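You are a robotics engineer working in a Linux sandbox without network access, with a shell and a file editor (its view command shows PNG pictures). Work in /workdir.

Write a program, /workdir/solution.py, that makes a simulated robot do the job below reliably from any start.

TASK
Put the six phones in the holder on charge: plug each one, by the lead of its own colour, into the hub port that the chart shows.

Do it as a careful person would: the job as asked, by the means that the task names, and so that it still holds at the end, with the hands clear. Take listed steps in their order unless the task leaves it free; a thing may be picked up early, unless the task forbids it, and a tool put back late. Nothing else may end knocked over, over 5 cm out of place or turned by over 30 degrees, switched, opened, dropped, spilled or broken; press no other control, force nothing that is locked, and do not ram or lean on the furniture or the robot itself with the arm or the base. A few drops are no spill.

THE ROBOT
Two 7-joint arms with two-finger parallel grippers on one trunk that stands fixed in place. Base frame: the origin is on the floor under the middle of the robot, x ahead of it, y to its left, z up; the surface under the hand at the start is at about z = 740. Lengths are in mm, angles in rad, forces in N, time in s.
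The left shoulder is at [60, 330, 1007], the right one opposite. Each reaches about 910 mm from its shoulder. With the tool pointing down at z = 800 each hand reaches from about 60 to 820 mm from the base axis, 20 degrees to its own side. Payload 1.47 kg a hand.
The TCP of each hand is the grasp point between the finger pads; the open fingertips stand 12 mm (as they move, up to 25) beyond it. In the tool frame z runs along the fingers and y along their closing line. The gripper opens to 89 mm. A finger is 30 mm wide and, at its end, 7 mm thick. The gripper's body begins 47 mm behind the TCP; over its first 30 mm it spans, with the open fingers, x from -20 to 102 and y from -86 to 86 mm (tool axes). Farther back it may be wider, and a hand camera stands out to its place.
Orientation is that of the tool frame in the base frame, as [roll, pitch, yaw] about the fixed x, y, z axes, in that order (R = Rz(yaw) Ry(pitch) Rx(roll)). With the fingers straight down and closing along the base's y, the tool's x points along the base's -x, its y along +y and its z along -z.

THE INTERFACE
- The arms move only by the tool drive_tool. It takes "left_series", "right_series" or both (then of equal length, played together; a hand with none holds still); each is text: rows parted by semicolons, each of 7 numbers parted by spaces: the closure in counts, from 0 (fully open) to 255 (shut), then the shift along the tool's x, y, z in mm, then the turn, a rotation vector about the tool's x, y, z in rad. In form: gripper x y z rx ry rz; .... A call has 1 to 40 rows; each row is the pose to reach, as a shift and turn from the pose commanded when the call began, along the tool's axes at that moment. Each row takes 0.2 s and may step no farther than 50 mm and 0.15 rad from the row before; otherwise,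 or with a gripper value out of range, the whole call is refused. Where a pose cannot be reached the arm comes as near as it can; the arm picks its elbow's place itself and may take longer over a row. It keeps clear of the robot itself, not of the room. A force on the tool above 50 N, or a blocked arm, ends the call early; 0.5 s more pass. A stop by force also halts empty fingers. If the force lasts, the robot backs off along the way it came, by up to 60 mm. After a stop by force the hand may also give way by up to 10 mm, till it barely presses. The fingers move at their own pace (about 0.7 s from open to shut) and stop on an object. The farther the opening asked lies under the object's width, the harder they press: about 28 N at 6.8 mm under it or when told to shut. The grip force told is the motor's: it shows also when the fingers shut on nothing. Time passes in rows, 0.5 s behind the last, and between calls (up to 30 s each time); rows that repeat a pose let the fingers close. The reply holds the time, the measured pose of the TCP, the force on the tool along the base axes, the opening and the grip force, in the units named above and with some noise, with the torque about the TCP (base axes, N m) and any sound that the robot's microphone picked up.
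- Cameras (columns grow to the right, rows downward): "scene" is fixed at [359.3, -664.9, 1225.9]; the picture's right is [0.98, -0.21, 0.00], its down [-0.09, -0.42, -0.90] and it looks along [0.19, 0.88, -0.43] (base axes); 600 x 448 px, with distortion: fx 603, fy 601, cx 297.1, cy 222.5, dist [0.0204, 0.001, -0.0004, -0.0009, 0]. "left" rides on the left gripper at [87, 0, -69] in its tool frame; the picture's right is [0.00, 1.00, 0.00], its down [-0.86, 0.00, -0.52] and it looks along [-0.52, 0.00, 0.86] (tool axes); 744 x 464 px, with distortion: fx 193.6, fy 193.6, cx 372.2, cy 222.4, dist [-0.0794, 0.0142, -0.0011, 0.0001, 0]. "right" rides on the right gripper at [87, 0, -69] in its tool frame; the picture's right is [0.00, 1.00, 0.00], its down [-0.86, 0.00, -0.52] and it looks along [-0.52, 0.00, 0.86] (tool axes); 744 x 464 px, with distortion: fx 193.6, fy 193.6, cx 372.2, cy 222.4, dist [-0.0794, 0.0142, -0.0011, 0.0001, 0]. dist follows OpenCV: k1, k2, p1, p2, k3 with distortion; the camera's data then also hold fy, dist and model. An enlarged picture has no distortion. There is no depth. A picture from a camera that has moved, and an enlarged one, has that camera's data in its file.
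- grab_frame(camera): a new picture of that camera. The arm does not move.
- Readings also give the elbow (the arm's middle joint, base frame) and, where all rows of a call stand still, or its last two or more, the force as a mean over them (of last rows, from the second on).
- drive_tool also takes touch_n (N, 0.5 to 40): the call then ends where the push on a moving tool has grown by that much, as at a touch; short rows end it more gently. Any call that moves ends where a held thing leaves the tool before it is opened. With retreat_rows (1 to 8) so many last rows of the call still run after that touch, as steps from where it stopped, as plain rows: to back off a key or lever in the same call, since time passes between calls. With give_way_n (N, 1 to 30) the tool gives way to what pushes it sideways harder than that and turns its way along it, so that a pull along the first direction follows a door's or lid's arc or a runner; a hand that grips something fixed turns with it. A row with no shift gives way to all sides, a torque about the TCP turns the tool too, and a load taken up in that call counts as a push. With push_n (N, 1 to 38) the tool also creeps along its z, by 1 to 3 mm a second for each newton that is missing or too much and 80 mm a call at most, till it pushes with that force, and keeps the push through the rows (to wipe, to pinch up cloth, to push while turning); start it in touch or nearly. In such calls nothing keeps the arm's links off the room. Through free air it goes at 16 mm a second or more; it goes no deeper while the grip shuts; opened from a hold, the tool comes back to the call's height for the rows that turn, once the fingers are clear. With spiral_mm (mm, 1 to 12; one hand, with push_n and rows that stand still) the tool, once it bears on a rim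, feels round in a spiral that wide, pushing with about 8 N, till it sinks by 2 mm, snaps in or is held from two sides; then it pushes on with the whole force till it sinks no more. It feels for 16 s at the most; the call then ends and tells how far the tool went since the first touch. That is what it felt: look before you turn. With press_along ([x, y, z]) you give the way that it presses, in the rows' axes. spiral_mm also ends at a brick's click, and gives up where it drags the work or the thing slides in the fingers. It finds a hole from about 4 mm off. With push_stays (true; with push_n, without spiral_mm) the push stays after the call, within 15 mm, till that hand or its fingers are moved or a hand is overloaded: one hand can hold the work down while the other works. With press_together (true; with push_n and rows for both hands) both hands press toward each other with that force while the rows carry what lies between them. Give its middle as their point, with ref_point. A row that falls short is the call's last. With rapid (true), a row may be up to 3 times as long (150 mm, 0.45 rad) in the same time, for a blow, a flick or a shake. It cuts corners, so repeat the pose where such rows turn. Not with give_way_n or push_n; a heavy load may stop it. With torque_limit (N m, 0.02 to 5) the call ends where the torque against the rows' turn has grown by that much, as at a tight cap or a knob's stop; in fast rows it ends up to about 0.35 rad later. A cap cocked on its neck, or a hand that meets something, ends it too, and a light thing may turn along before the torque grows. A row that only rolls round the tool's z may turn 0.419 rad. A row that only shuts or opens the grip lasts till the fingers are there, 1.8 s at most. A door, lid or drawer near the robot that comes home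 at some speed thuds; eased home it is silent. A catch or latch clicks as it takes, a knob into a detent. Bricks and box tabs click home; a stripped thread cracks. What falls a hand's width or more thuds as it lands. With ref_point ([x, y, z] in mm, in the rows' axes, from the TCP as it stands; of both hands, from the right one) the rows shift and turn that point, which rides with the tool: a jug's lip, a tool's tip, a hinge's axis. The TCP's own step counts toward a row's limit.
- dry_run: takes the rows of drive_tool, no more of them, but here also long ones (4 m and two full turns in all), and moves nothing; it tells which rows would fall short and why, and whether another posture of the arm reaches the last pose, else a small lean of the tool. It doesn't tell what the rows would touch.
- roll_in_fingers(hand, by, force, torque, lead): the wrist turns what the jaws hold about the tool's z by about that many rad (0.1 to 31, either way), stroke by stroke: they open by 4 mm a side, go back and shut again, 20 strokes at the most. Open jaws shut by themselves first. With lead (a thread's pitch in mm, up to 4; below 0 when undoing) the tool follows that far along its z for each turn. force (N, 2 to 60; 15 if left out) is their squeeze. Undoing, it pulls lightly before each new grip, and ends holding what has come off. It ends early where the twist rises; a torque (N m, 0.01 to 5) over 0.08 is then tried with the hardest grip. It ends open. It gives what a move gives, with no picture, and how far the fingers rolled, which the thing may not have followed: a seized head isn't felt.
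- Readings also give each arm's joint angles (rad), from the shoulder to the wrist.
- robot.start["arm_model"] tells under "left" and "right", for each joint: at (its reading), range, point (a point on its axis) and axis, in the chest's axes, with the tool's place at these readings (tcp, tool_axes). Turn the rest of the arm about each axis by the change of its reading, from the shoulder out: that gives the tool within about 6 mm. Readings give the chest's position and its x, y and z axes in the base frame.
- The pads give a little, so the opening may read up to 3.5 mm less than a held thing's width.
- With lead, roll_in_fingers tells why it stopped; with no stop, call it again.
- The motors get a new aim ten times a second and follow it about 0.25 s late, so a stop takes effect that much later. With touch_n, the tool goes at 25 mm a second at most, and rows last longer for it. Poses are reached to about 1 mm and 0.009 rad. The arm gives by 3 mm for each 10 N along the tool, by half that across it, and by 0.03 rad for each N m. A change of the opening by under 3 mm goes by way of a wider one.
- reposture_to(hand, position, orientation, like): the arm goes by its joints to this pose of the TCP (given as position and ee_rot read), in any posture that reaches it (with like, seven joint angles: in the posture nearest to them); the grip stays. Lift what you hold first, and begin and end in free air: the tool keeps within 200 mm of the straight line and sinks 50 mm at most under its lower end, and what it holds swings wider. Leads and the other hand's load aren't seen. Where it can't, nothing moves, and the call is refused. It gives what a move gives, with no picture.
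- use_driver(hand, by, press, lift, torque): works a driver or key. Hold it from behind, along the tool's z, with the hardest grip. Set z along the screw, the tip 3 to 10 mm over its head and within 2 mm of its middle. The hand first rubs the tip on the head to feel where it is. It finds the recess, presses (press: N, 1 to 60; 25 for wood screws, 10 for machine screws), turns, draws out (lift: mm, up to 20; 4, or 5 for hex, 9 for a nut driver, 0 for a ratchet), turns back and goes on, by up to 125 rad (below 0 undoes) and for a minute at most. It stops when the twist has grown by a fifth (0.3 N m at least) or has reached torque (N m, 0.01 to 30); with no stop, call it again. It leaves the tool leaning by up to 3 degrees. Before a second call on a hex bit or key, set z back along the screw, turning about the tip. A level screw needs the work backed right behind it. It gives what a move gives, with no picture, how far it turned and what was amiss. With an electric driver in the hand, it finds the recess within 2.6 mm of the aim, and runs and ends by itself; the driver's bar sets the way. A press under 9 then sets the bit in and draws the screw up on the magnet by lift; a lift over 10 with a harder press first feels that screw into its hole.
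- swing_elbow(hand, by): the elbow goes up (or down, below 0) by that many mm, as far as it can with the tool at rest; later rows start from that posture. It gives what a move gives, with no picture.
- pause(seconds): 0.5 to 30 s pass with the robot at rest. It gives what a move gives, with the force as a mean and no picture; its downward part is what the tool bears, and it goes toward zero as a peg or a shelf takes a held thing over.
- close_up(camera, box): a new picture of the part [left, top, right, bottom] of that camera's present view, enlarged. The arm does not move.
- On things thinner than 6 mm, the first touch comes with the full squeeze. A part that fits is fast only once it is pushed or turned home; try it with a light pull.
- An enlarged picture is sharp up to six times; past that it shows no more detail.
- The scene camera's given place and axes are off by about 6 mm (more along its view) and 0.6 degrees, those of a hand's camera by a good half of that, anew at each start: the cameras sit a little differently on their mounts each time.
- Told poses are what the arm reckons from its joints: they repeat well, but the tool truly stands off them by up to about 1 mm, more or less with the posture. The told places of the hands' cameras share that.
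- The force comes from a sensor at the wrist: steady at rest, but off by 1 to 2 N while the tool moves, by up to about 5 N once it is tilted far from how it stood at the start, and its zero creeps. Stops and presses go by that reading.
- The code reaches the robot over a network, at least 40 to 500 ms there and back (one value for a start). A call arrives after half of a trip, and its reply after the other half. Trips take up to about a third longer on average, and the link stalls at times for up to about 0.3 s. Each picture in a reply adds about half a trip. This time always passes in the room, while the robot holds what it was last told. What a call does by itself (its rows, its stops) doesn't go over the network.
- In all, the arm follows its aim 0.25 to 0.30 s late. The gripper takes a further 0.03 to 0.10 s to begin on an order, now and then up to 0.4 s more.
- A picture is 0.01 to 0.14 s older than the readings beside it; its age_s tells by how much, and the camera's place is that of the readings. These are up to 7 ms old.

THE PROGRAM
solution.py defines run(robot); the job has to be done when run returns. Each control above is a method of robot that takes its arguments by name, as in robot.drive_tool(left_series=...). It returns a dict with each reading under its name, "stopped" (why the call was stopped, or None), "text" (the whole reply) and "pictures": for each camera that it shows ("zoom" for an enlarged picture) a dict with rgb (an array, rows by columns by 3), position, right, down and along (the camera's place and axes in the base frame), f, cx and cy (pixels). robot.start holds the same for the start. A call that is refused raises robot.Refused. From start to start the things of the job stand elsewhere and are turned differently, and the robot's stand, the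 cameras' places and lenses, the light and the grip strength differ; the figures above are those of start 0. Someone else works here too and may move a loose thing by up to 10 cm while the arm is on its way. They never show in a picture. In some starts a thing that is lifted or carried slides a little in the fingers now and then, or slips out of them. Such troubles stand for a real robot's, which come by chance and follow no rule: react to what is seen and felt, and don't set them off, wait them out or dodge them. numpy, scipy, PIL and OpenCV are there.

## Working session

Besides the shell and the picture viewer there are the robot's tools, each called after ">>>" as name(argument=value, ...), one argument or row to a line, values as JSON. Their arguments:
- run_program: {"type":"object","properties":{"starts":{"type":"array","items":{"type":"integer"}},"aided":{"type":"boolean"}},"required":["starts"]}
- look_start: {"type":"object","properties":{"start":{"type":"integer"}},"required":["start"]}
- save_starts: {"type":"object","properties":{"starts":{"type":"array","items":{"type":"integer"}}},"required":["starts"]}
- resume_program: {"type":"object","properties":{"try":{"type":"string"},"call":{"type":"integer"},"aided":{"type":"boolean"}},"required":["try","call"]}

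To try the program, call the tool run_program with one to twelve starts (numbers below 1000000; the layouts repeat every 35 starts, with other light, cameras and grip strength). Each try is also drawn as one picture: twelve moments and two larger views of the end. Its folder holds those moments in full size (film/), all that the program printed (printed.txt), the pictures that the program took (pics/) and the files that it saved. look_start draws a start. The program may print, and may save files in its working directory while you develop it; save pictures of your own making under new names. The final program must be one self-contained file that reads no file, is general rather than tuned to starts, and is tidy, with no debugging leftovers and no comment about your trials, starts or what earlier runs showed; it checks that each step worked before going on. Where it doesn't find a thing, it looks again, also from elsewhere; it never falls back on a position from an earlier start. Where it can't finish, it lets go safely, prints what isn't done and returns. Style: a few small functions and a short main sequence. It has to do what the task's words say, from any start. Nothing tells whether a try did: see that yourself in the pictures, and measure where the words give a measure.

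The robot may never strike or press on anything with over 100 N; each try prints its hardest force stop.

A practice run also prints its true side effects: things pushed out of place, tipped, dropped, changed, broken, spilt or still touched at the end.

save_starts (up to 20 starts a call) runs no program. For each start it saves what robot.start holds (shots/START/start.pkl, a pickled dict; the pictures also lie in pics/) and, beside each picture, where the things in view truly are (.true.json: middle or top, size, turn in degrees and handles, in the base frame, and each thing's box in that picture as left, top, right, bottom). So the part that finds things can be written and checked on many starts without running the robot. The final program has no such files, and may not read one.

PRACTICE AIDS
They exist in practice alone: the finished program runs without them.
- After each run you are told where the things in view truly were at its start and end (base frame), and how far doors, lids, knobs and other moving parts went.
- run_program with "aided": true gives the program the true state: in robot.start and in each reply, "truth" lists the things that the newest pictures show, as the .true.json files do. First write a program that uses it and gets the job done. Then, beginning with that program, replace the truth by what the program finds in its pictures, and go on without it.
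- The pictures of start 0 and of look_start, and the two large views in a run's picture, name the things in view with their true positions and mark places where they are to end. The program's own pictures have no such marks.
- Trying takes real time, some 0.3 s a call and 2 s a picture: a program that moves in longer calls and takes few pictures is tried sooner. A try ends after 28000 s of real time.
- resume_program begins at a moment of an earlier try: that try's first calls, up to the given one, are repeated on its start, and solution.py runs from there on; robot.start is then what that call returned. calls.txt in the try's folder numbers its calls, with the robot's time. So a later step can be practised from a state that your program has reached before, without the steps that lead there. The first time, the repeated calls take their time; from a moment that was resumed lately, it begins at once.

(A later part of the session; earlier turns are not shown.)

View /workdir/tmp/a.png

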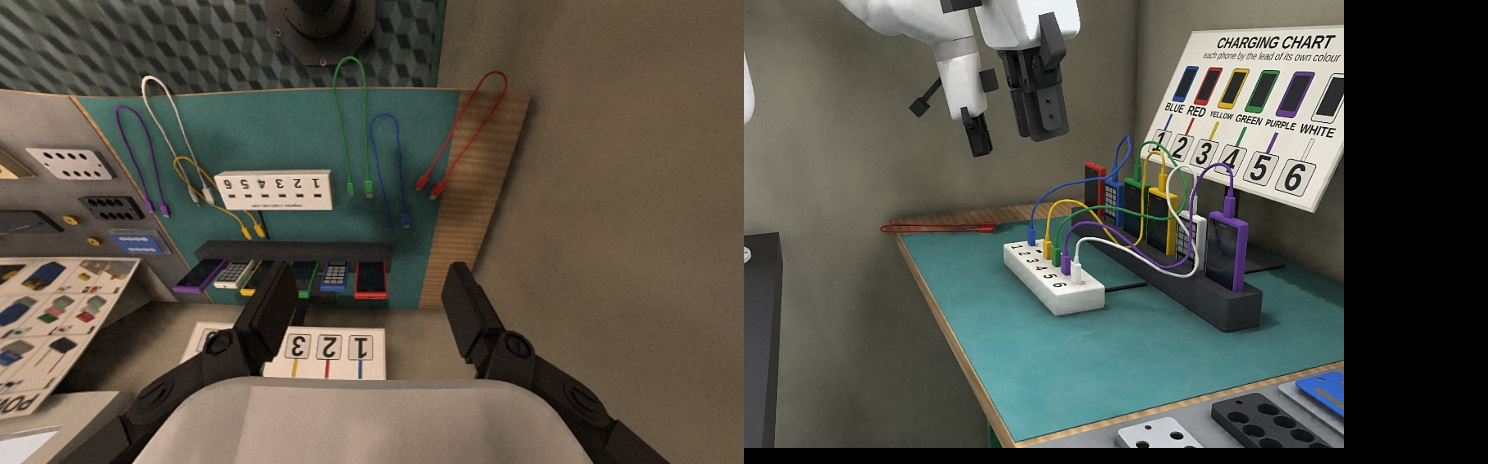

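```bash
cd /workdir; ls; wc -l src/*.py
```

```text
__pycache__
base.py
dv.py
ex.py
geo.py
kin.py
lg.py
mk.sh
mm.py
mont.py
pics
runs
shots
sm.py
solution.py
src
start0
t1.py
t2.py
tmp
   60 src/a_head.py
  244 src/b_arm.py
   74 src/c_view.py
   44 src/d_bench.py
  120 src/d_hub.py
   30 src/dev.py
  199 src/e_plug.py
   27 src/f_lead.py
   96 src/f_survey.py
  128 src/g_pick.py
  163 src/h_hang.py
  198 src/i_seat.py
   34 src/y_main.py
   21 src/z_dev.py
 1438 total
```

```bash
cd /workdir; cat src/a_head.py src/dev.py src/b_arm.py
```

```text
import itertools
from collections import namedtuple

import cv2
import numpy as np
from scipy.optimize import least_squares, linear_sum_assignment
from scipy.spatial.transform import Rotation as Rot

X, Y, Z = np.eye(3)
TABLE = 740.0
PAINTS = {"red": (0.62, 0.17, 0.15), "blue": (0.16, 0.28, 0.54), "green": (0.19, 0.47, 0.27),
          "yellow": (0.88, 0.71, 0.13), "purple": (0.52, 0.35, 0.75), "white": (1.0, 1.0, 1.0)}

# A plug: width, thickness and length of its body, radius of its edges, length of its tip, size of its socket.
Kind = namedtuple("Kind", "name width thick length radius tip socket")
WIDE = Kind("wide", 16.05, 9.0, 28.0, 1.9, 9.0, (6.6, 14.2))
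FLAT = Kind("flat", 13.1, 8.0, 26.0, 1.9, 7.0, (5.0, 10.5))
ROUND = Kind("round", 10.15, 10.15, 27.5, 5.07, 12.0, (4.8, 4.8))
CABLE = Kind("cable", 4.0, 4.0, 36.0, 2.0, 0.0, None)
STEPS, ROUNDS = 14, 2  # A lead gets so many steps in a row, and so many such rounds.
BEVEL = 1.8
PORTS = np.outer(85 - 34 * np.arange(6), Y)


class Setback(Exception):
    """A step did not work out."""


def need(outcome, otherwise):
    """The outcome of a step, which has to be a good one."""
    if not outcome:
        raise Setback(otherwise)
    return outcome


def attempt(step, *arguments):
    """Takes a step; returns what went wrong in it, or None."""
    try:
        step(*arguments)
    except Setback as setback:
        note('SETBACK', setback) #DEV
        return str(setback)
    return None


def unit(v):
    return np.asarray(v, float) / np.linalg.norm(v)


def turn(vector):
    return Rot.from_rotvec(vector).as_matrix()


def frame(z, x):
    """The rotation with this z axis whose x axis lies nearest to x."""
    z = unit(z)
    x = unit(x - z * np.dot(x, z))
    return np.column_stack([x, np.cross(z, x), z])


import pickle, time
_T0 = time.time()
_LOG = open('log.txt', 'w') if __name__ != 'lib' else None
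def note(*a):
    print(*a, file=_LOG, flush=True)
def log(kind, h, p, R, extra=''):
    e = '' if R is None else np.round(Rot.from_matrix(h.R.T @ R).as_rotvec(), 3)
    note(f"  {kind} {h.side[0]} t={h.reply['t']} rt={time.time()-_T0:.0f} p={h.p} err={'' if p is None else np.round(h.p - p, 1)} {e} F={h.force} w={h.width} q={np.round(h.q,2)} {extra}", (h.stopped or '')[:160], *[f'{k}: {v}' for k, v in h.reply.items() if not k.startswith(('left', 'right', 'chest', 'text', 'truth', 'stopped', 'pictures', 'arm_model')) and k != 't'])
def dump(name, v, **kw):
    d = dict(v.__dict__); d['paints'] = {}; ok, d['rgb'] = cv2.imencode('.png', v.rgb[..., ::-1]); d.update(kw)
    for k in ('plugs',):
        if k in d: d[k] = [(p.colour, p.kind.name, p.at, p.axes, p.score) for p in d[k]]
    if 'guess' in d: p = d['guess']; d['guess'] = (p.colour, p.kind.name, p.at, p.axes, p.score)
    pickle.dump(d, open(name + '.pkl', 'wb'))


_N = [0]
def tag():
    _N[0] += 1
    return f'{_N[0]:03d}'
def brief(p):
    a = p.axes[:, 0]
    return f"{p.colour} {p.kind.name} {np.round(p.at, 1)} yaw={np.degrees(np.arctan2(a[1], a[0])):.0f} dip={np.degrees(np.arcsin(-a[2])):.0f} roll={np.degrees(np.arcsin(p.axes[2, 1])):.0f} s={p.score:.2f}"
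def truth_of(view, p, hand=None):
    for t in (hand.reply.get('truth') if hand else view.truths) or []:
        if t['name'] == f"{p.colour} {'wide' if p.kind is WIDE else 'small'} plug":
            return f"TRUE {t['centre']} yaw {t['yaw']} tilt {t['tilt']} z {t['foot_top_z']}" + ('' if hand else f" err {np.round(p.at + p.axes[:, 0] * (p.kind.tip - t['size'][2] / 2) - t['centre'], 1)}")
    return ''


ARM = np.s_[-6:]  # Of the balls that cover an arm, those behind its hand.


class Chain:
    """Kinematics of one arm."""

    def __init__(self, start, side):
        model = start["arm_model"][side]
        chest, origin = np.array(start["chest axes"]).T, np.array(start["chest position"])
        self.zero, self.range = np.array(model["at"]), np.array(model["range"])
        self.range[3] = 0.75, 3.08  # The elbow is kept from being stretched out or folded up.
        self.points = np.array(model["point"]) @ chest.T + origin
        self.axes = np.array([unit(chest @ a) for a in model["axis"]])
        self.tcp, self.tool = chest @ model["tcp"] + origin, chest @ np.array(model["tool_axes"]).T

    def forward(self, q):
        """The TCP, the tool's axes and each joint's point and axis, for one posture or an array of them."""
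        steps = turn(((q - self.zero)[..., None] * self.axes).reshape(-1, 3)).reshape(*q.shape, 3, 3)
        R, t, points, axes = np.broadcast_to(np.eye(3), (*q.shape[:-1], 3, 3)), 0, [], []
        for point, axis, step in zip(self.points, self.axes, np.moveaxis(steps, -3, 0)):
            points.append(R @ point + t)
            axes.append(R @ axis)
            R = R @ step
            t = points[-1] - R @ point
        return R @ self.tcp + t, R @ self.tool, np.array(points), np.array(axes)

    def inverse(self, p, R, seed, wall):
        """Joints near the seed for a pose, clear of their limits and of the wall, and how far they miss it."""
        q, low, high = seed.copy(), self.range[:, 0] + 0.3, self.range[:, 1] - 0.3
        stay = np.array([1, 1, 4, 1, 1, 1, 1.0])
        for _ in range(60):
            at, tool, points, axes = self.forward(q)
            miss = np.r_[p - at, 300 * Rot.from_matrix(R @ tool.T).as_rotvec()]
            J = np.vstack([np.cross(axes, at - points).T, 300 * axes.T])
            over = np.clip(q, low, high) - q
            elbow = points[3] + 100 * axes[3]
            outward, beyond = np.cross(axes, elbow - points)[:, 1] * (np.arange(7) < 3), elbow[1] + 75 - wall
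            H = J.T @ J + np.diag(stay + 400 * (over != 0) + 30) + 0.01 * np.outer(outward, outward) * (beyond > 0)
            step = np.linalg.solve(H, J.T @ miss + stay * (seed - q) + 400 * over - 0.01 * outward * max(beyond, 0))
            q = q + step * min(1, 0.4 / np.abs(step).max())
            if np.abs(step).max() < 1e-3:
                break
        return q, np.linalg.norm(miss)

    def legal(self, q):
        return (q > self.range[:, 0] + 0.12).all() and (q < self.range[:, 1] - 0.12).all()

    def elbow(self, q):
        return self.forward(q)[2][3]

    def strain(self, q):
        """How awkward a posture is: near a limit, wrist straight, elbow low or far out."""
        elbow = self.elbow(q)
        room = np.minimum(q - self.range[:, 0], self.range[:, 1] - q)
        shortfalls = [*(6 * (0.45 - room)), 8 * (0.4 - abs(q[5])), (1080 - elbow[2]) / 50, (abs(elbow[1]) - 400) / 25]
        return np.sum(np.maximum(shortfalls, 0) ** 2) + 0.2 * q[2] ** 2

    def postures(self, p, R, wall):
        """All distinct postures that reach a pose."""
        wrist = p - 247 * R[:, 2] - self.points[0]
        heading, found = np.arctan2(wrist[1], wrist[0]) * self.axes[0, 2], []
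        wrists = (0, 1), (0, -0.7), (1.7, 0.9), (-1.7, 0.9)
        arms = [(swivel, 0.3, *wrist) for swivel in (0, 0.9, -0.9) for wrist in wrists] + [(-1.1, 1, -2.3, 0.6), (1.1, 1, 2.3, 0.6)]
        for swivel, q2, q5, q6 in arms:
            seed = np.array([heading - swivel, q2, swivel, 1.9, q5, q6, 0])
            _, tool, _, axes = self.forward(seed)
            roll = np.arctan2(np.cross(tool[:, 0], R[:, 0]) @ axes[6], tool[:, 0] @ R[:, 0])
            for seed[6] in [roll] + [roll - 2 * np.pi * np.sign(roll)] * int(abs(roll) > 2.3):
                q, miss = self.inverse(p, R, seed, wall)
                if miss < 2.5 and self.legal(q) and all(np.abs(q - other).max() > 0.4 for other in found):
                    found.append(q)
        return found

    def balls(self, q, opening):
        """Middles and radii of balls that cover the hand, the wrist and the elbow."""
        p, R, points, axes = self.forward(q)
        middles, radii = hand_balls(p, R, opening)
        arm = [points[5] + 45 * axes[5], points[5] - 45 * axes[5], (points[3] + 2 * points[5]) / 3,
               (2 * points[3] + points[5]) / 3, points[3], points[3] + 100 * axes[3]]
        return np.concatenate([middles, np.stack(arm, -2)], -2), np.r_[radii, 45, 45, 55, 55, 55, 55]

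    def bulk(self, q, opening):
        """The larger of those balls, and more for the upper arm and its column."""
        middles, radii = self.balls(q, opening)
        shoulder = self.points[1]
        upper = [*np.linspace(shoulder, self.elbow(q), 3, endpoint=False), shoulder - 100 * Z, shoulder - 200 * Z]
        return np.vstack([middles[-12:], upper]), np.r_[radii[-12:], np.full(len(upper), 50)]

    def effort(self, q0, q1):
        """How much the joints and the tool turn between two postures."""
        tools = Rot.from_matrix(self.forward(np.linspace(q0, q1, 9))[1])
        return 0.05 * np.abs(q1 - q0).sum() + 0.5 * (tools[1:] * tools[:-1].inv()).magnitude().sum()


def between(postures, count):
    """The postures with so many steps from each to the next."""
    return np.vstack([np.linspace(a, b, count, endpoint=False) for a, b in zip(postures, postures[1:])] + [postures[-1]])


def hand_balls(p, R, opening):
    half = opening / 2
    side = [(11, half + 3.5, 20, 4), (-11, half + 3.5, 20, 4), (8, half + 7, 8, 7.5), (-8, half + 7, 8, 7.5),
            (0, half + 6, -16, 14), (0, 0.7 * half + 44, -42, 12), (0, 26, -68, 27), (0, 20, -115, 34)]
    balls = np.array([(x, s * y, z, r) for x, y, z, r in side for s in (1, -1)]
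                     + [(-40, 0, -98, 24), (95, 0, -80, 24), (0, 0, -175, 45), (0, 0, -247, 45)])
    return p[..., None, :] + balls[:, :3] @ R.swapaxes(-1, -2), balls[:, 3]


class Hand:
    """One arm with its gripper and camera."""

    def __init__(self, robot, side, bench):
        self.robot, self.side, self.bench, self.chain = robot, side, bench, Chain(robot.start, side)
        self.sign, self.closure, self.other = 1 if side == "left" else -1, 0, None
        self.held, self.firm = None, False  # The plug in the tool's frame, and whether it can be plugged in like that.
        self.mount, self.white = np.zeros(6), np.full(3, 210.0)
        self.read(robot.start)
        self.lens = robot.start["pictures"][side]
        eye, axes = View(self.lens, self).told
        self.camera = self.R.T @ (eye - self.p), self.R.T @ axes

    def read(self, reply):
        get = lambda name: np.array(reply[f"{self.side}_{name}"], float)
        self.p, self.R = get("position"), Rot.from_euler("xyz", get("ee_rot")).as_matrix()
        self.q, self.force, self.width = get("joint angles"), get("force"), float(get("width"))
        self.stopped = reply["stopped"]
        self.reply = reply #DEV

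    def hear(self, reply):
        """Takes in the readings after a move, which must not have lost a plug or run into something."""
        self.bench.sounds += str(reply.get("heard"))
        lost = []
        for hand in (self, self.other):
            hand.read(reply)
            if hand.held and hand.width < 1.2:
                hand.held = lost.append(hand)
        need(not lost, "a plug slipped out of the fingers")
        need("limit" not in (self.stopped or ""), "the hand ran into something")

    def move(self, p=None, R=None, opening=None, step=35.0, rest=0, **options):
        """A straight move of the TCP, after which `rest` rows stand still."""
        if opening is not None:
            self.closure = int(np.clip(round(255 * (1 - opening / 88.7)), 0, 255))
        shift = np.zeros(3) if p is None else self.R.T @ (p - self.p)
        spin = np.zeros(3) if R is None else Rot.from_matrix(self.R.T @ R).as_rotvec()
        count = int(min(40 - rest, max(np.linalg.norm(shift) / step, np.linalg.norm(spin) / 0.14) + 1))
        shares = [*np.linspace(0, 1, count + 1)[1:], *[1] * rest]
        rows = [f"{self.closure} " + " ".join(f"{v:.4f}" for v in s * np.r_[shift, spin]) for s in shares]
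        self.hear(self.robot.drive_tool(**{f"{self.side}_series": "; ".join(rows)}, **options))
        log('move', self, p, R, options) #DEV

    def room(self, q):
        """How far each part of the arm stays from solid things and the other arm, and from the finished leads."""
        middles, radii = self.chain.balls(q, self.width)
        others, sizes = self.other.chain.bulk(self.other.q, self.other.width)
        apart = (np.linalg.norm(middles[..., None, :] - others, axis=-1) - sizes - 55).min(-1)
        boxes = np.array([*self.bench.boxes, block(self.chain.points[1], [-60, -60], [60, 60, 0])])
        solid = np.min([distance(middles, boxes), middles[..., 2] - TABLE, apart], axis=0)
        return np.array([solid, distance(middles, self.bench.arches)]) - radii

    def reaches(self, p, R, q, margin, parts=slice(None)):
        """Whether the arm gets from a posture to a pose nearby, and keeps so far from solid things there."""
        q, miss = self.chain.inverse(p, R, q, self.bench.wall)
        return miss < 3 and self.chain.legal(q) and self.room(q)[0, parts].min() > margin

    def route(self, goal, arch):
        """Postures on a clear way to a goal posture, on which the TCP arches up by about so much; or None."""
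        shares, chain = np.linspace(0, 1, 7)[:, None], self.chain
        line = self.q + shares * (goal - self.q)
        start, finish = chain.forward(line[[0, -1]])[0]
        wanted = start + shares * (finish - start) + 4 * arch * shares * (1 - shares) * Z
        least = np.minimum(self.room(line[[0, -1]]).min(1, keepdims=True), 22) - 8
        bent = lambda v: line + np.pad(v.reshape(-1, 7), ((1, 1), (0, 0)))

        def costs(v):
            q = bent(v)
            tight = np.maximum(least + 6 - self.room(between(q, 3)), 0)
            beyond = q - np.clip(q, chain.range[:, 0] + 0.12, chain.range[:, 1] - 0.12)
            terms = np.diff(q, axis=0), (chain.forward(q)[0] - wanted) / 200, tight / 10, 10 * beyond
            return np.concatenate([term.ravel() for term in terms])

        def direct(q):
            stray = np.linalg.norm(chain.forward(np.linspace(q[0], q[-1], len(q)))[0] - chain.forward(q)[0], axis=1)
            return stray.max() < 35 and (self.room(np.linspace(q[0], q[-1], 6 * len(q))) > least).all()

        easy = direct(line) and np.linalg.norm(chain.forward(line)[0] - wanted, axis=1).max() < 45
        q = line if easy else bent(least_squares(costs, np.zeros(35), max_nfev=12, ftol=0.01).x)
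        route = []
        while len(q) > 1:
            stop = next((i for i in range(len(q) - 1, 0, -1) if direct(q[:i + 1])), None)
            if stop is None:
                return None
            route.append(q[stop])
            q = q[stop:]
        return route

    def reposture(self, q, pose=None, splits=3):
        """One move by the joints, in parts if it is refused as a whole; tells whether it got there."""
        p, R = pose or self.chain.forward(q)[:2]
        try:
            self.hear(self.robot.reposture_to(hand=self.side, position=p.tolist(), like=q.tolist(),
                                              orientation=Rot.from_matrix(R).as_euler("xyz").tolist()))
            log('repo', self, p, R, np.round(q - self.q, 2)) #DEV
        except self.robot.Refused:
            note('REFUSED', splits, self.side, self.q, q, self.other.q) #DEV
            if splits:
                return self.reposture((self.q + q) / 2, None, splits - 1) and self.reposture(q, pose, splits - 1)
            self.move(p, R)
        return not self.stopped and np.linalg.norm(self.p - p) < 15

    def travel(self, p, R, goals=None):
        """A move through free air to a pose; tells whether it got there."""
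        goals = self.chain.postures(p, R, self.bench.wall) if goals is None else goals
        goals = [q for q in goals if self.room(q)[0].min() > 3]
        for goal in sorted(goals, key=lambda q: self.chain.strain(q) + self.chain.effort(self.q, q))[:3]:
            route = self.route(goal, 0) or self.route(goal, 150)
            if not route: note('NOROUTE', self.side, self.q, goal) #DEV
            if route and all(self.reposture(q) for q in route[:-1]) and self.reposture(goal, (p, R)):
                return True
        note('NOTRAVEL', self.side, p, R.ravel(), len(goals)) #DEV
        return False

    def shift(self, p, R):
        """A short move through free air that keeps the arm's posture; tells whether it got there."""
        return self.reaches(p, R, self.q, 3) and self.travel(p, R, [self.chain.inverse(p, R, self.q, self.bench.wall)[0]])

    def aim(self, eye, target, up=X):
        """Carries the camera to a place from which it looks at a target."""
        R = frame(target - eye, np.cross(target - eye, up)) @ self.camera[1].T
        return self.travel(eye - R @ self.camera[0], R)

    def look(self, points, margin=6):
        """An enlarged picture that holds the given points."""
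        whole = View(self.lens, self)
        whole.told = self.p + self.R @ self.camera[0], self.R @ self.camera[1]
        pixels, size = whole.place(self.mount).project(points), np.array(whole.rgb.shape[1::-1], float)
        half = size * np.clip(np.max((np.ptp(pixels, axis=0) / 2 + margin) / size), 1 / 12, 0.4)
        middle = np.clip((pixels.min(0) + pixels.max(0)) / 2, half, size - half)
        box = [int(round(v)) for v in (*(middle - half), *(middle + half))]
        reply = self.robot.close_up(camera=self.side, box=box)
        self.reply = {**self.reply, 'truth': reply.get('truth')} #DEV
        return View(reply["pictures"]["zoom"], self)
```

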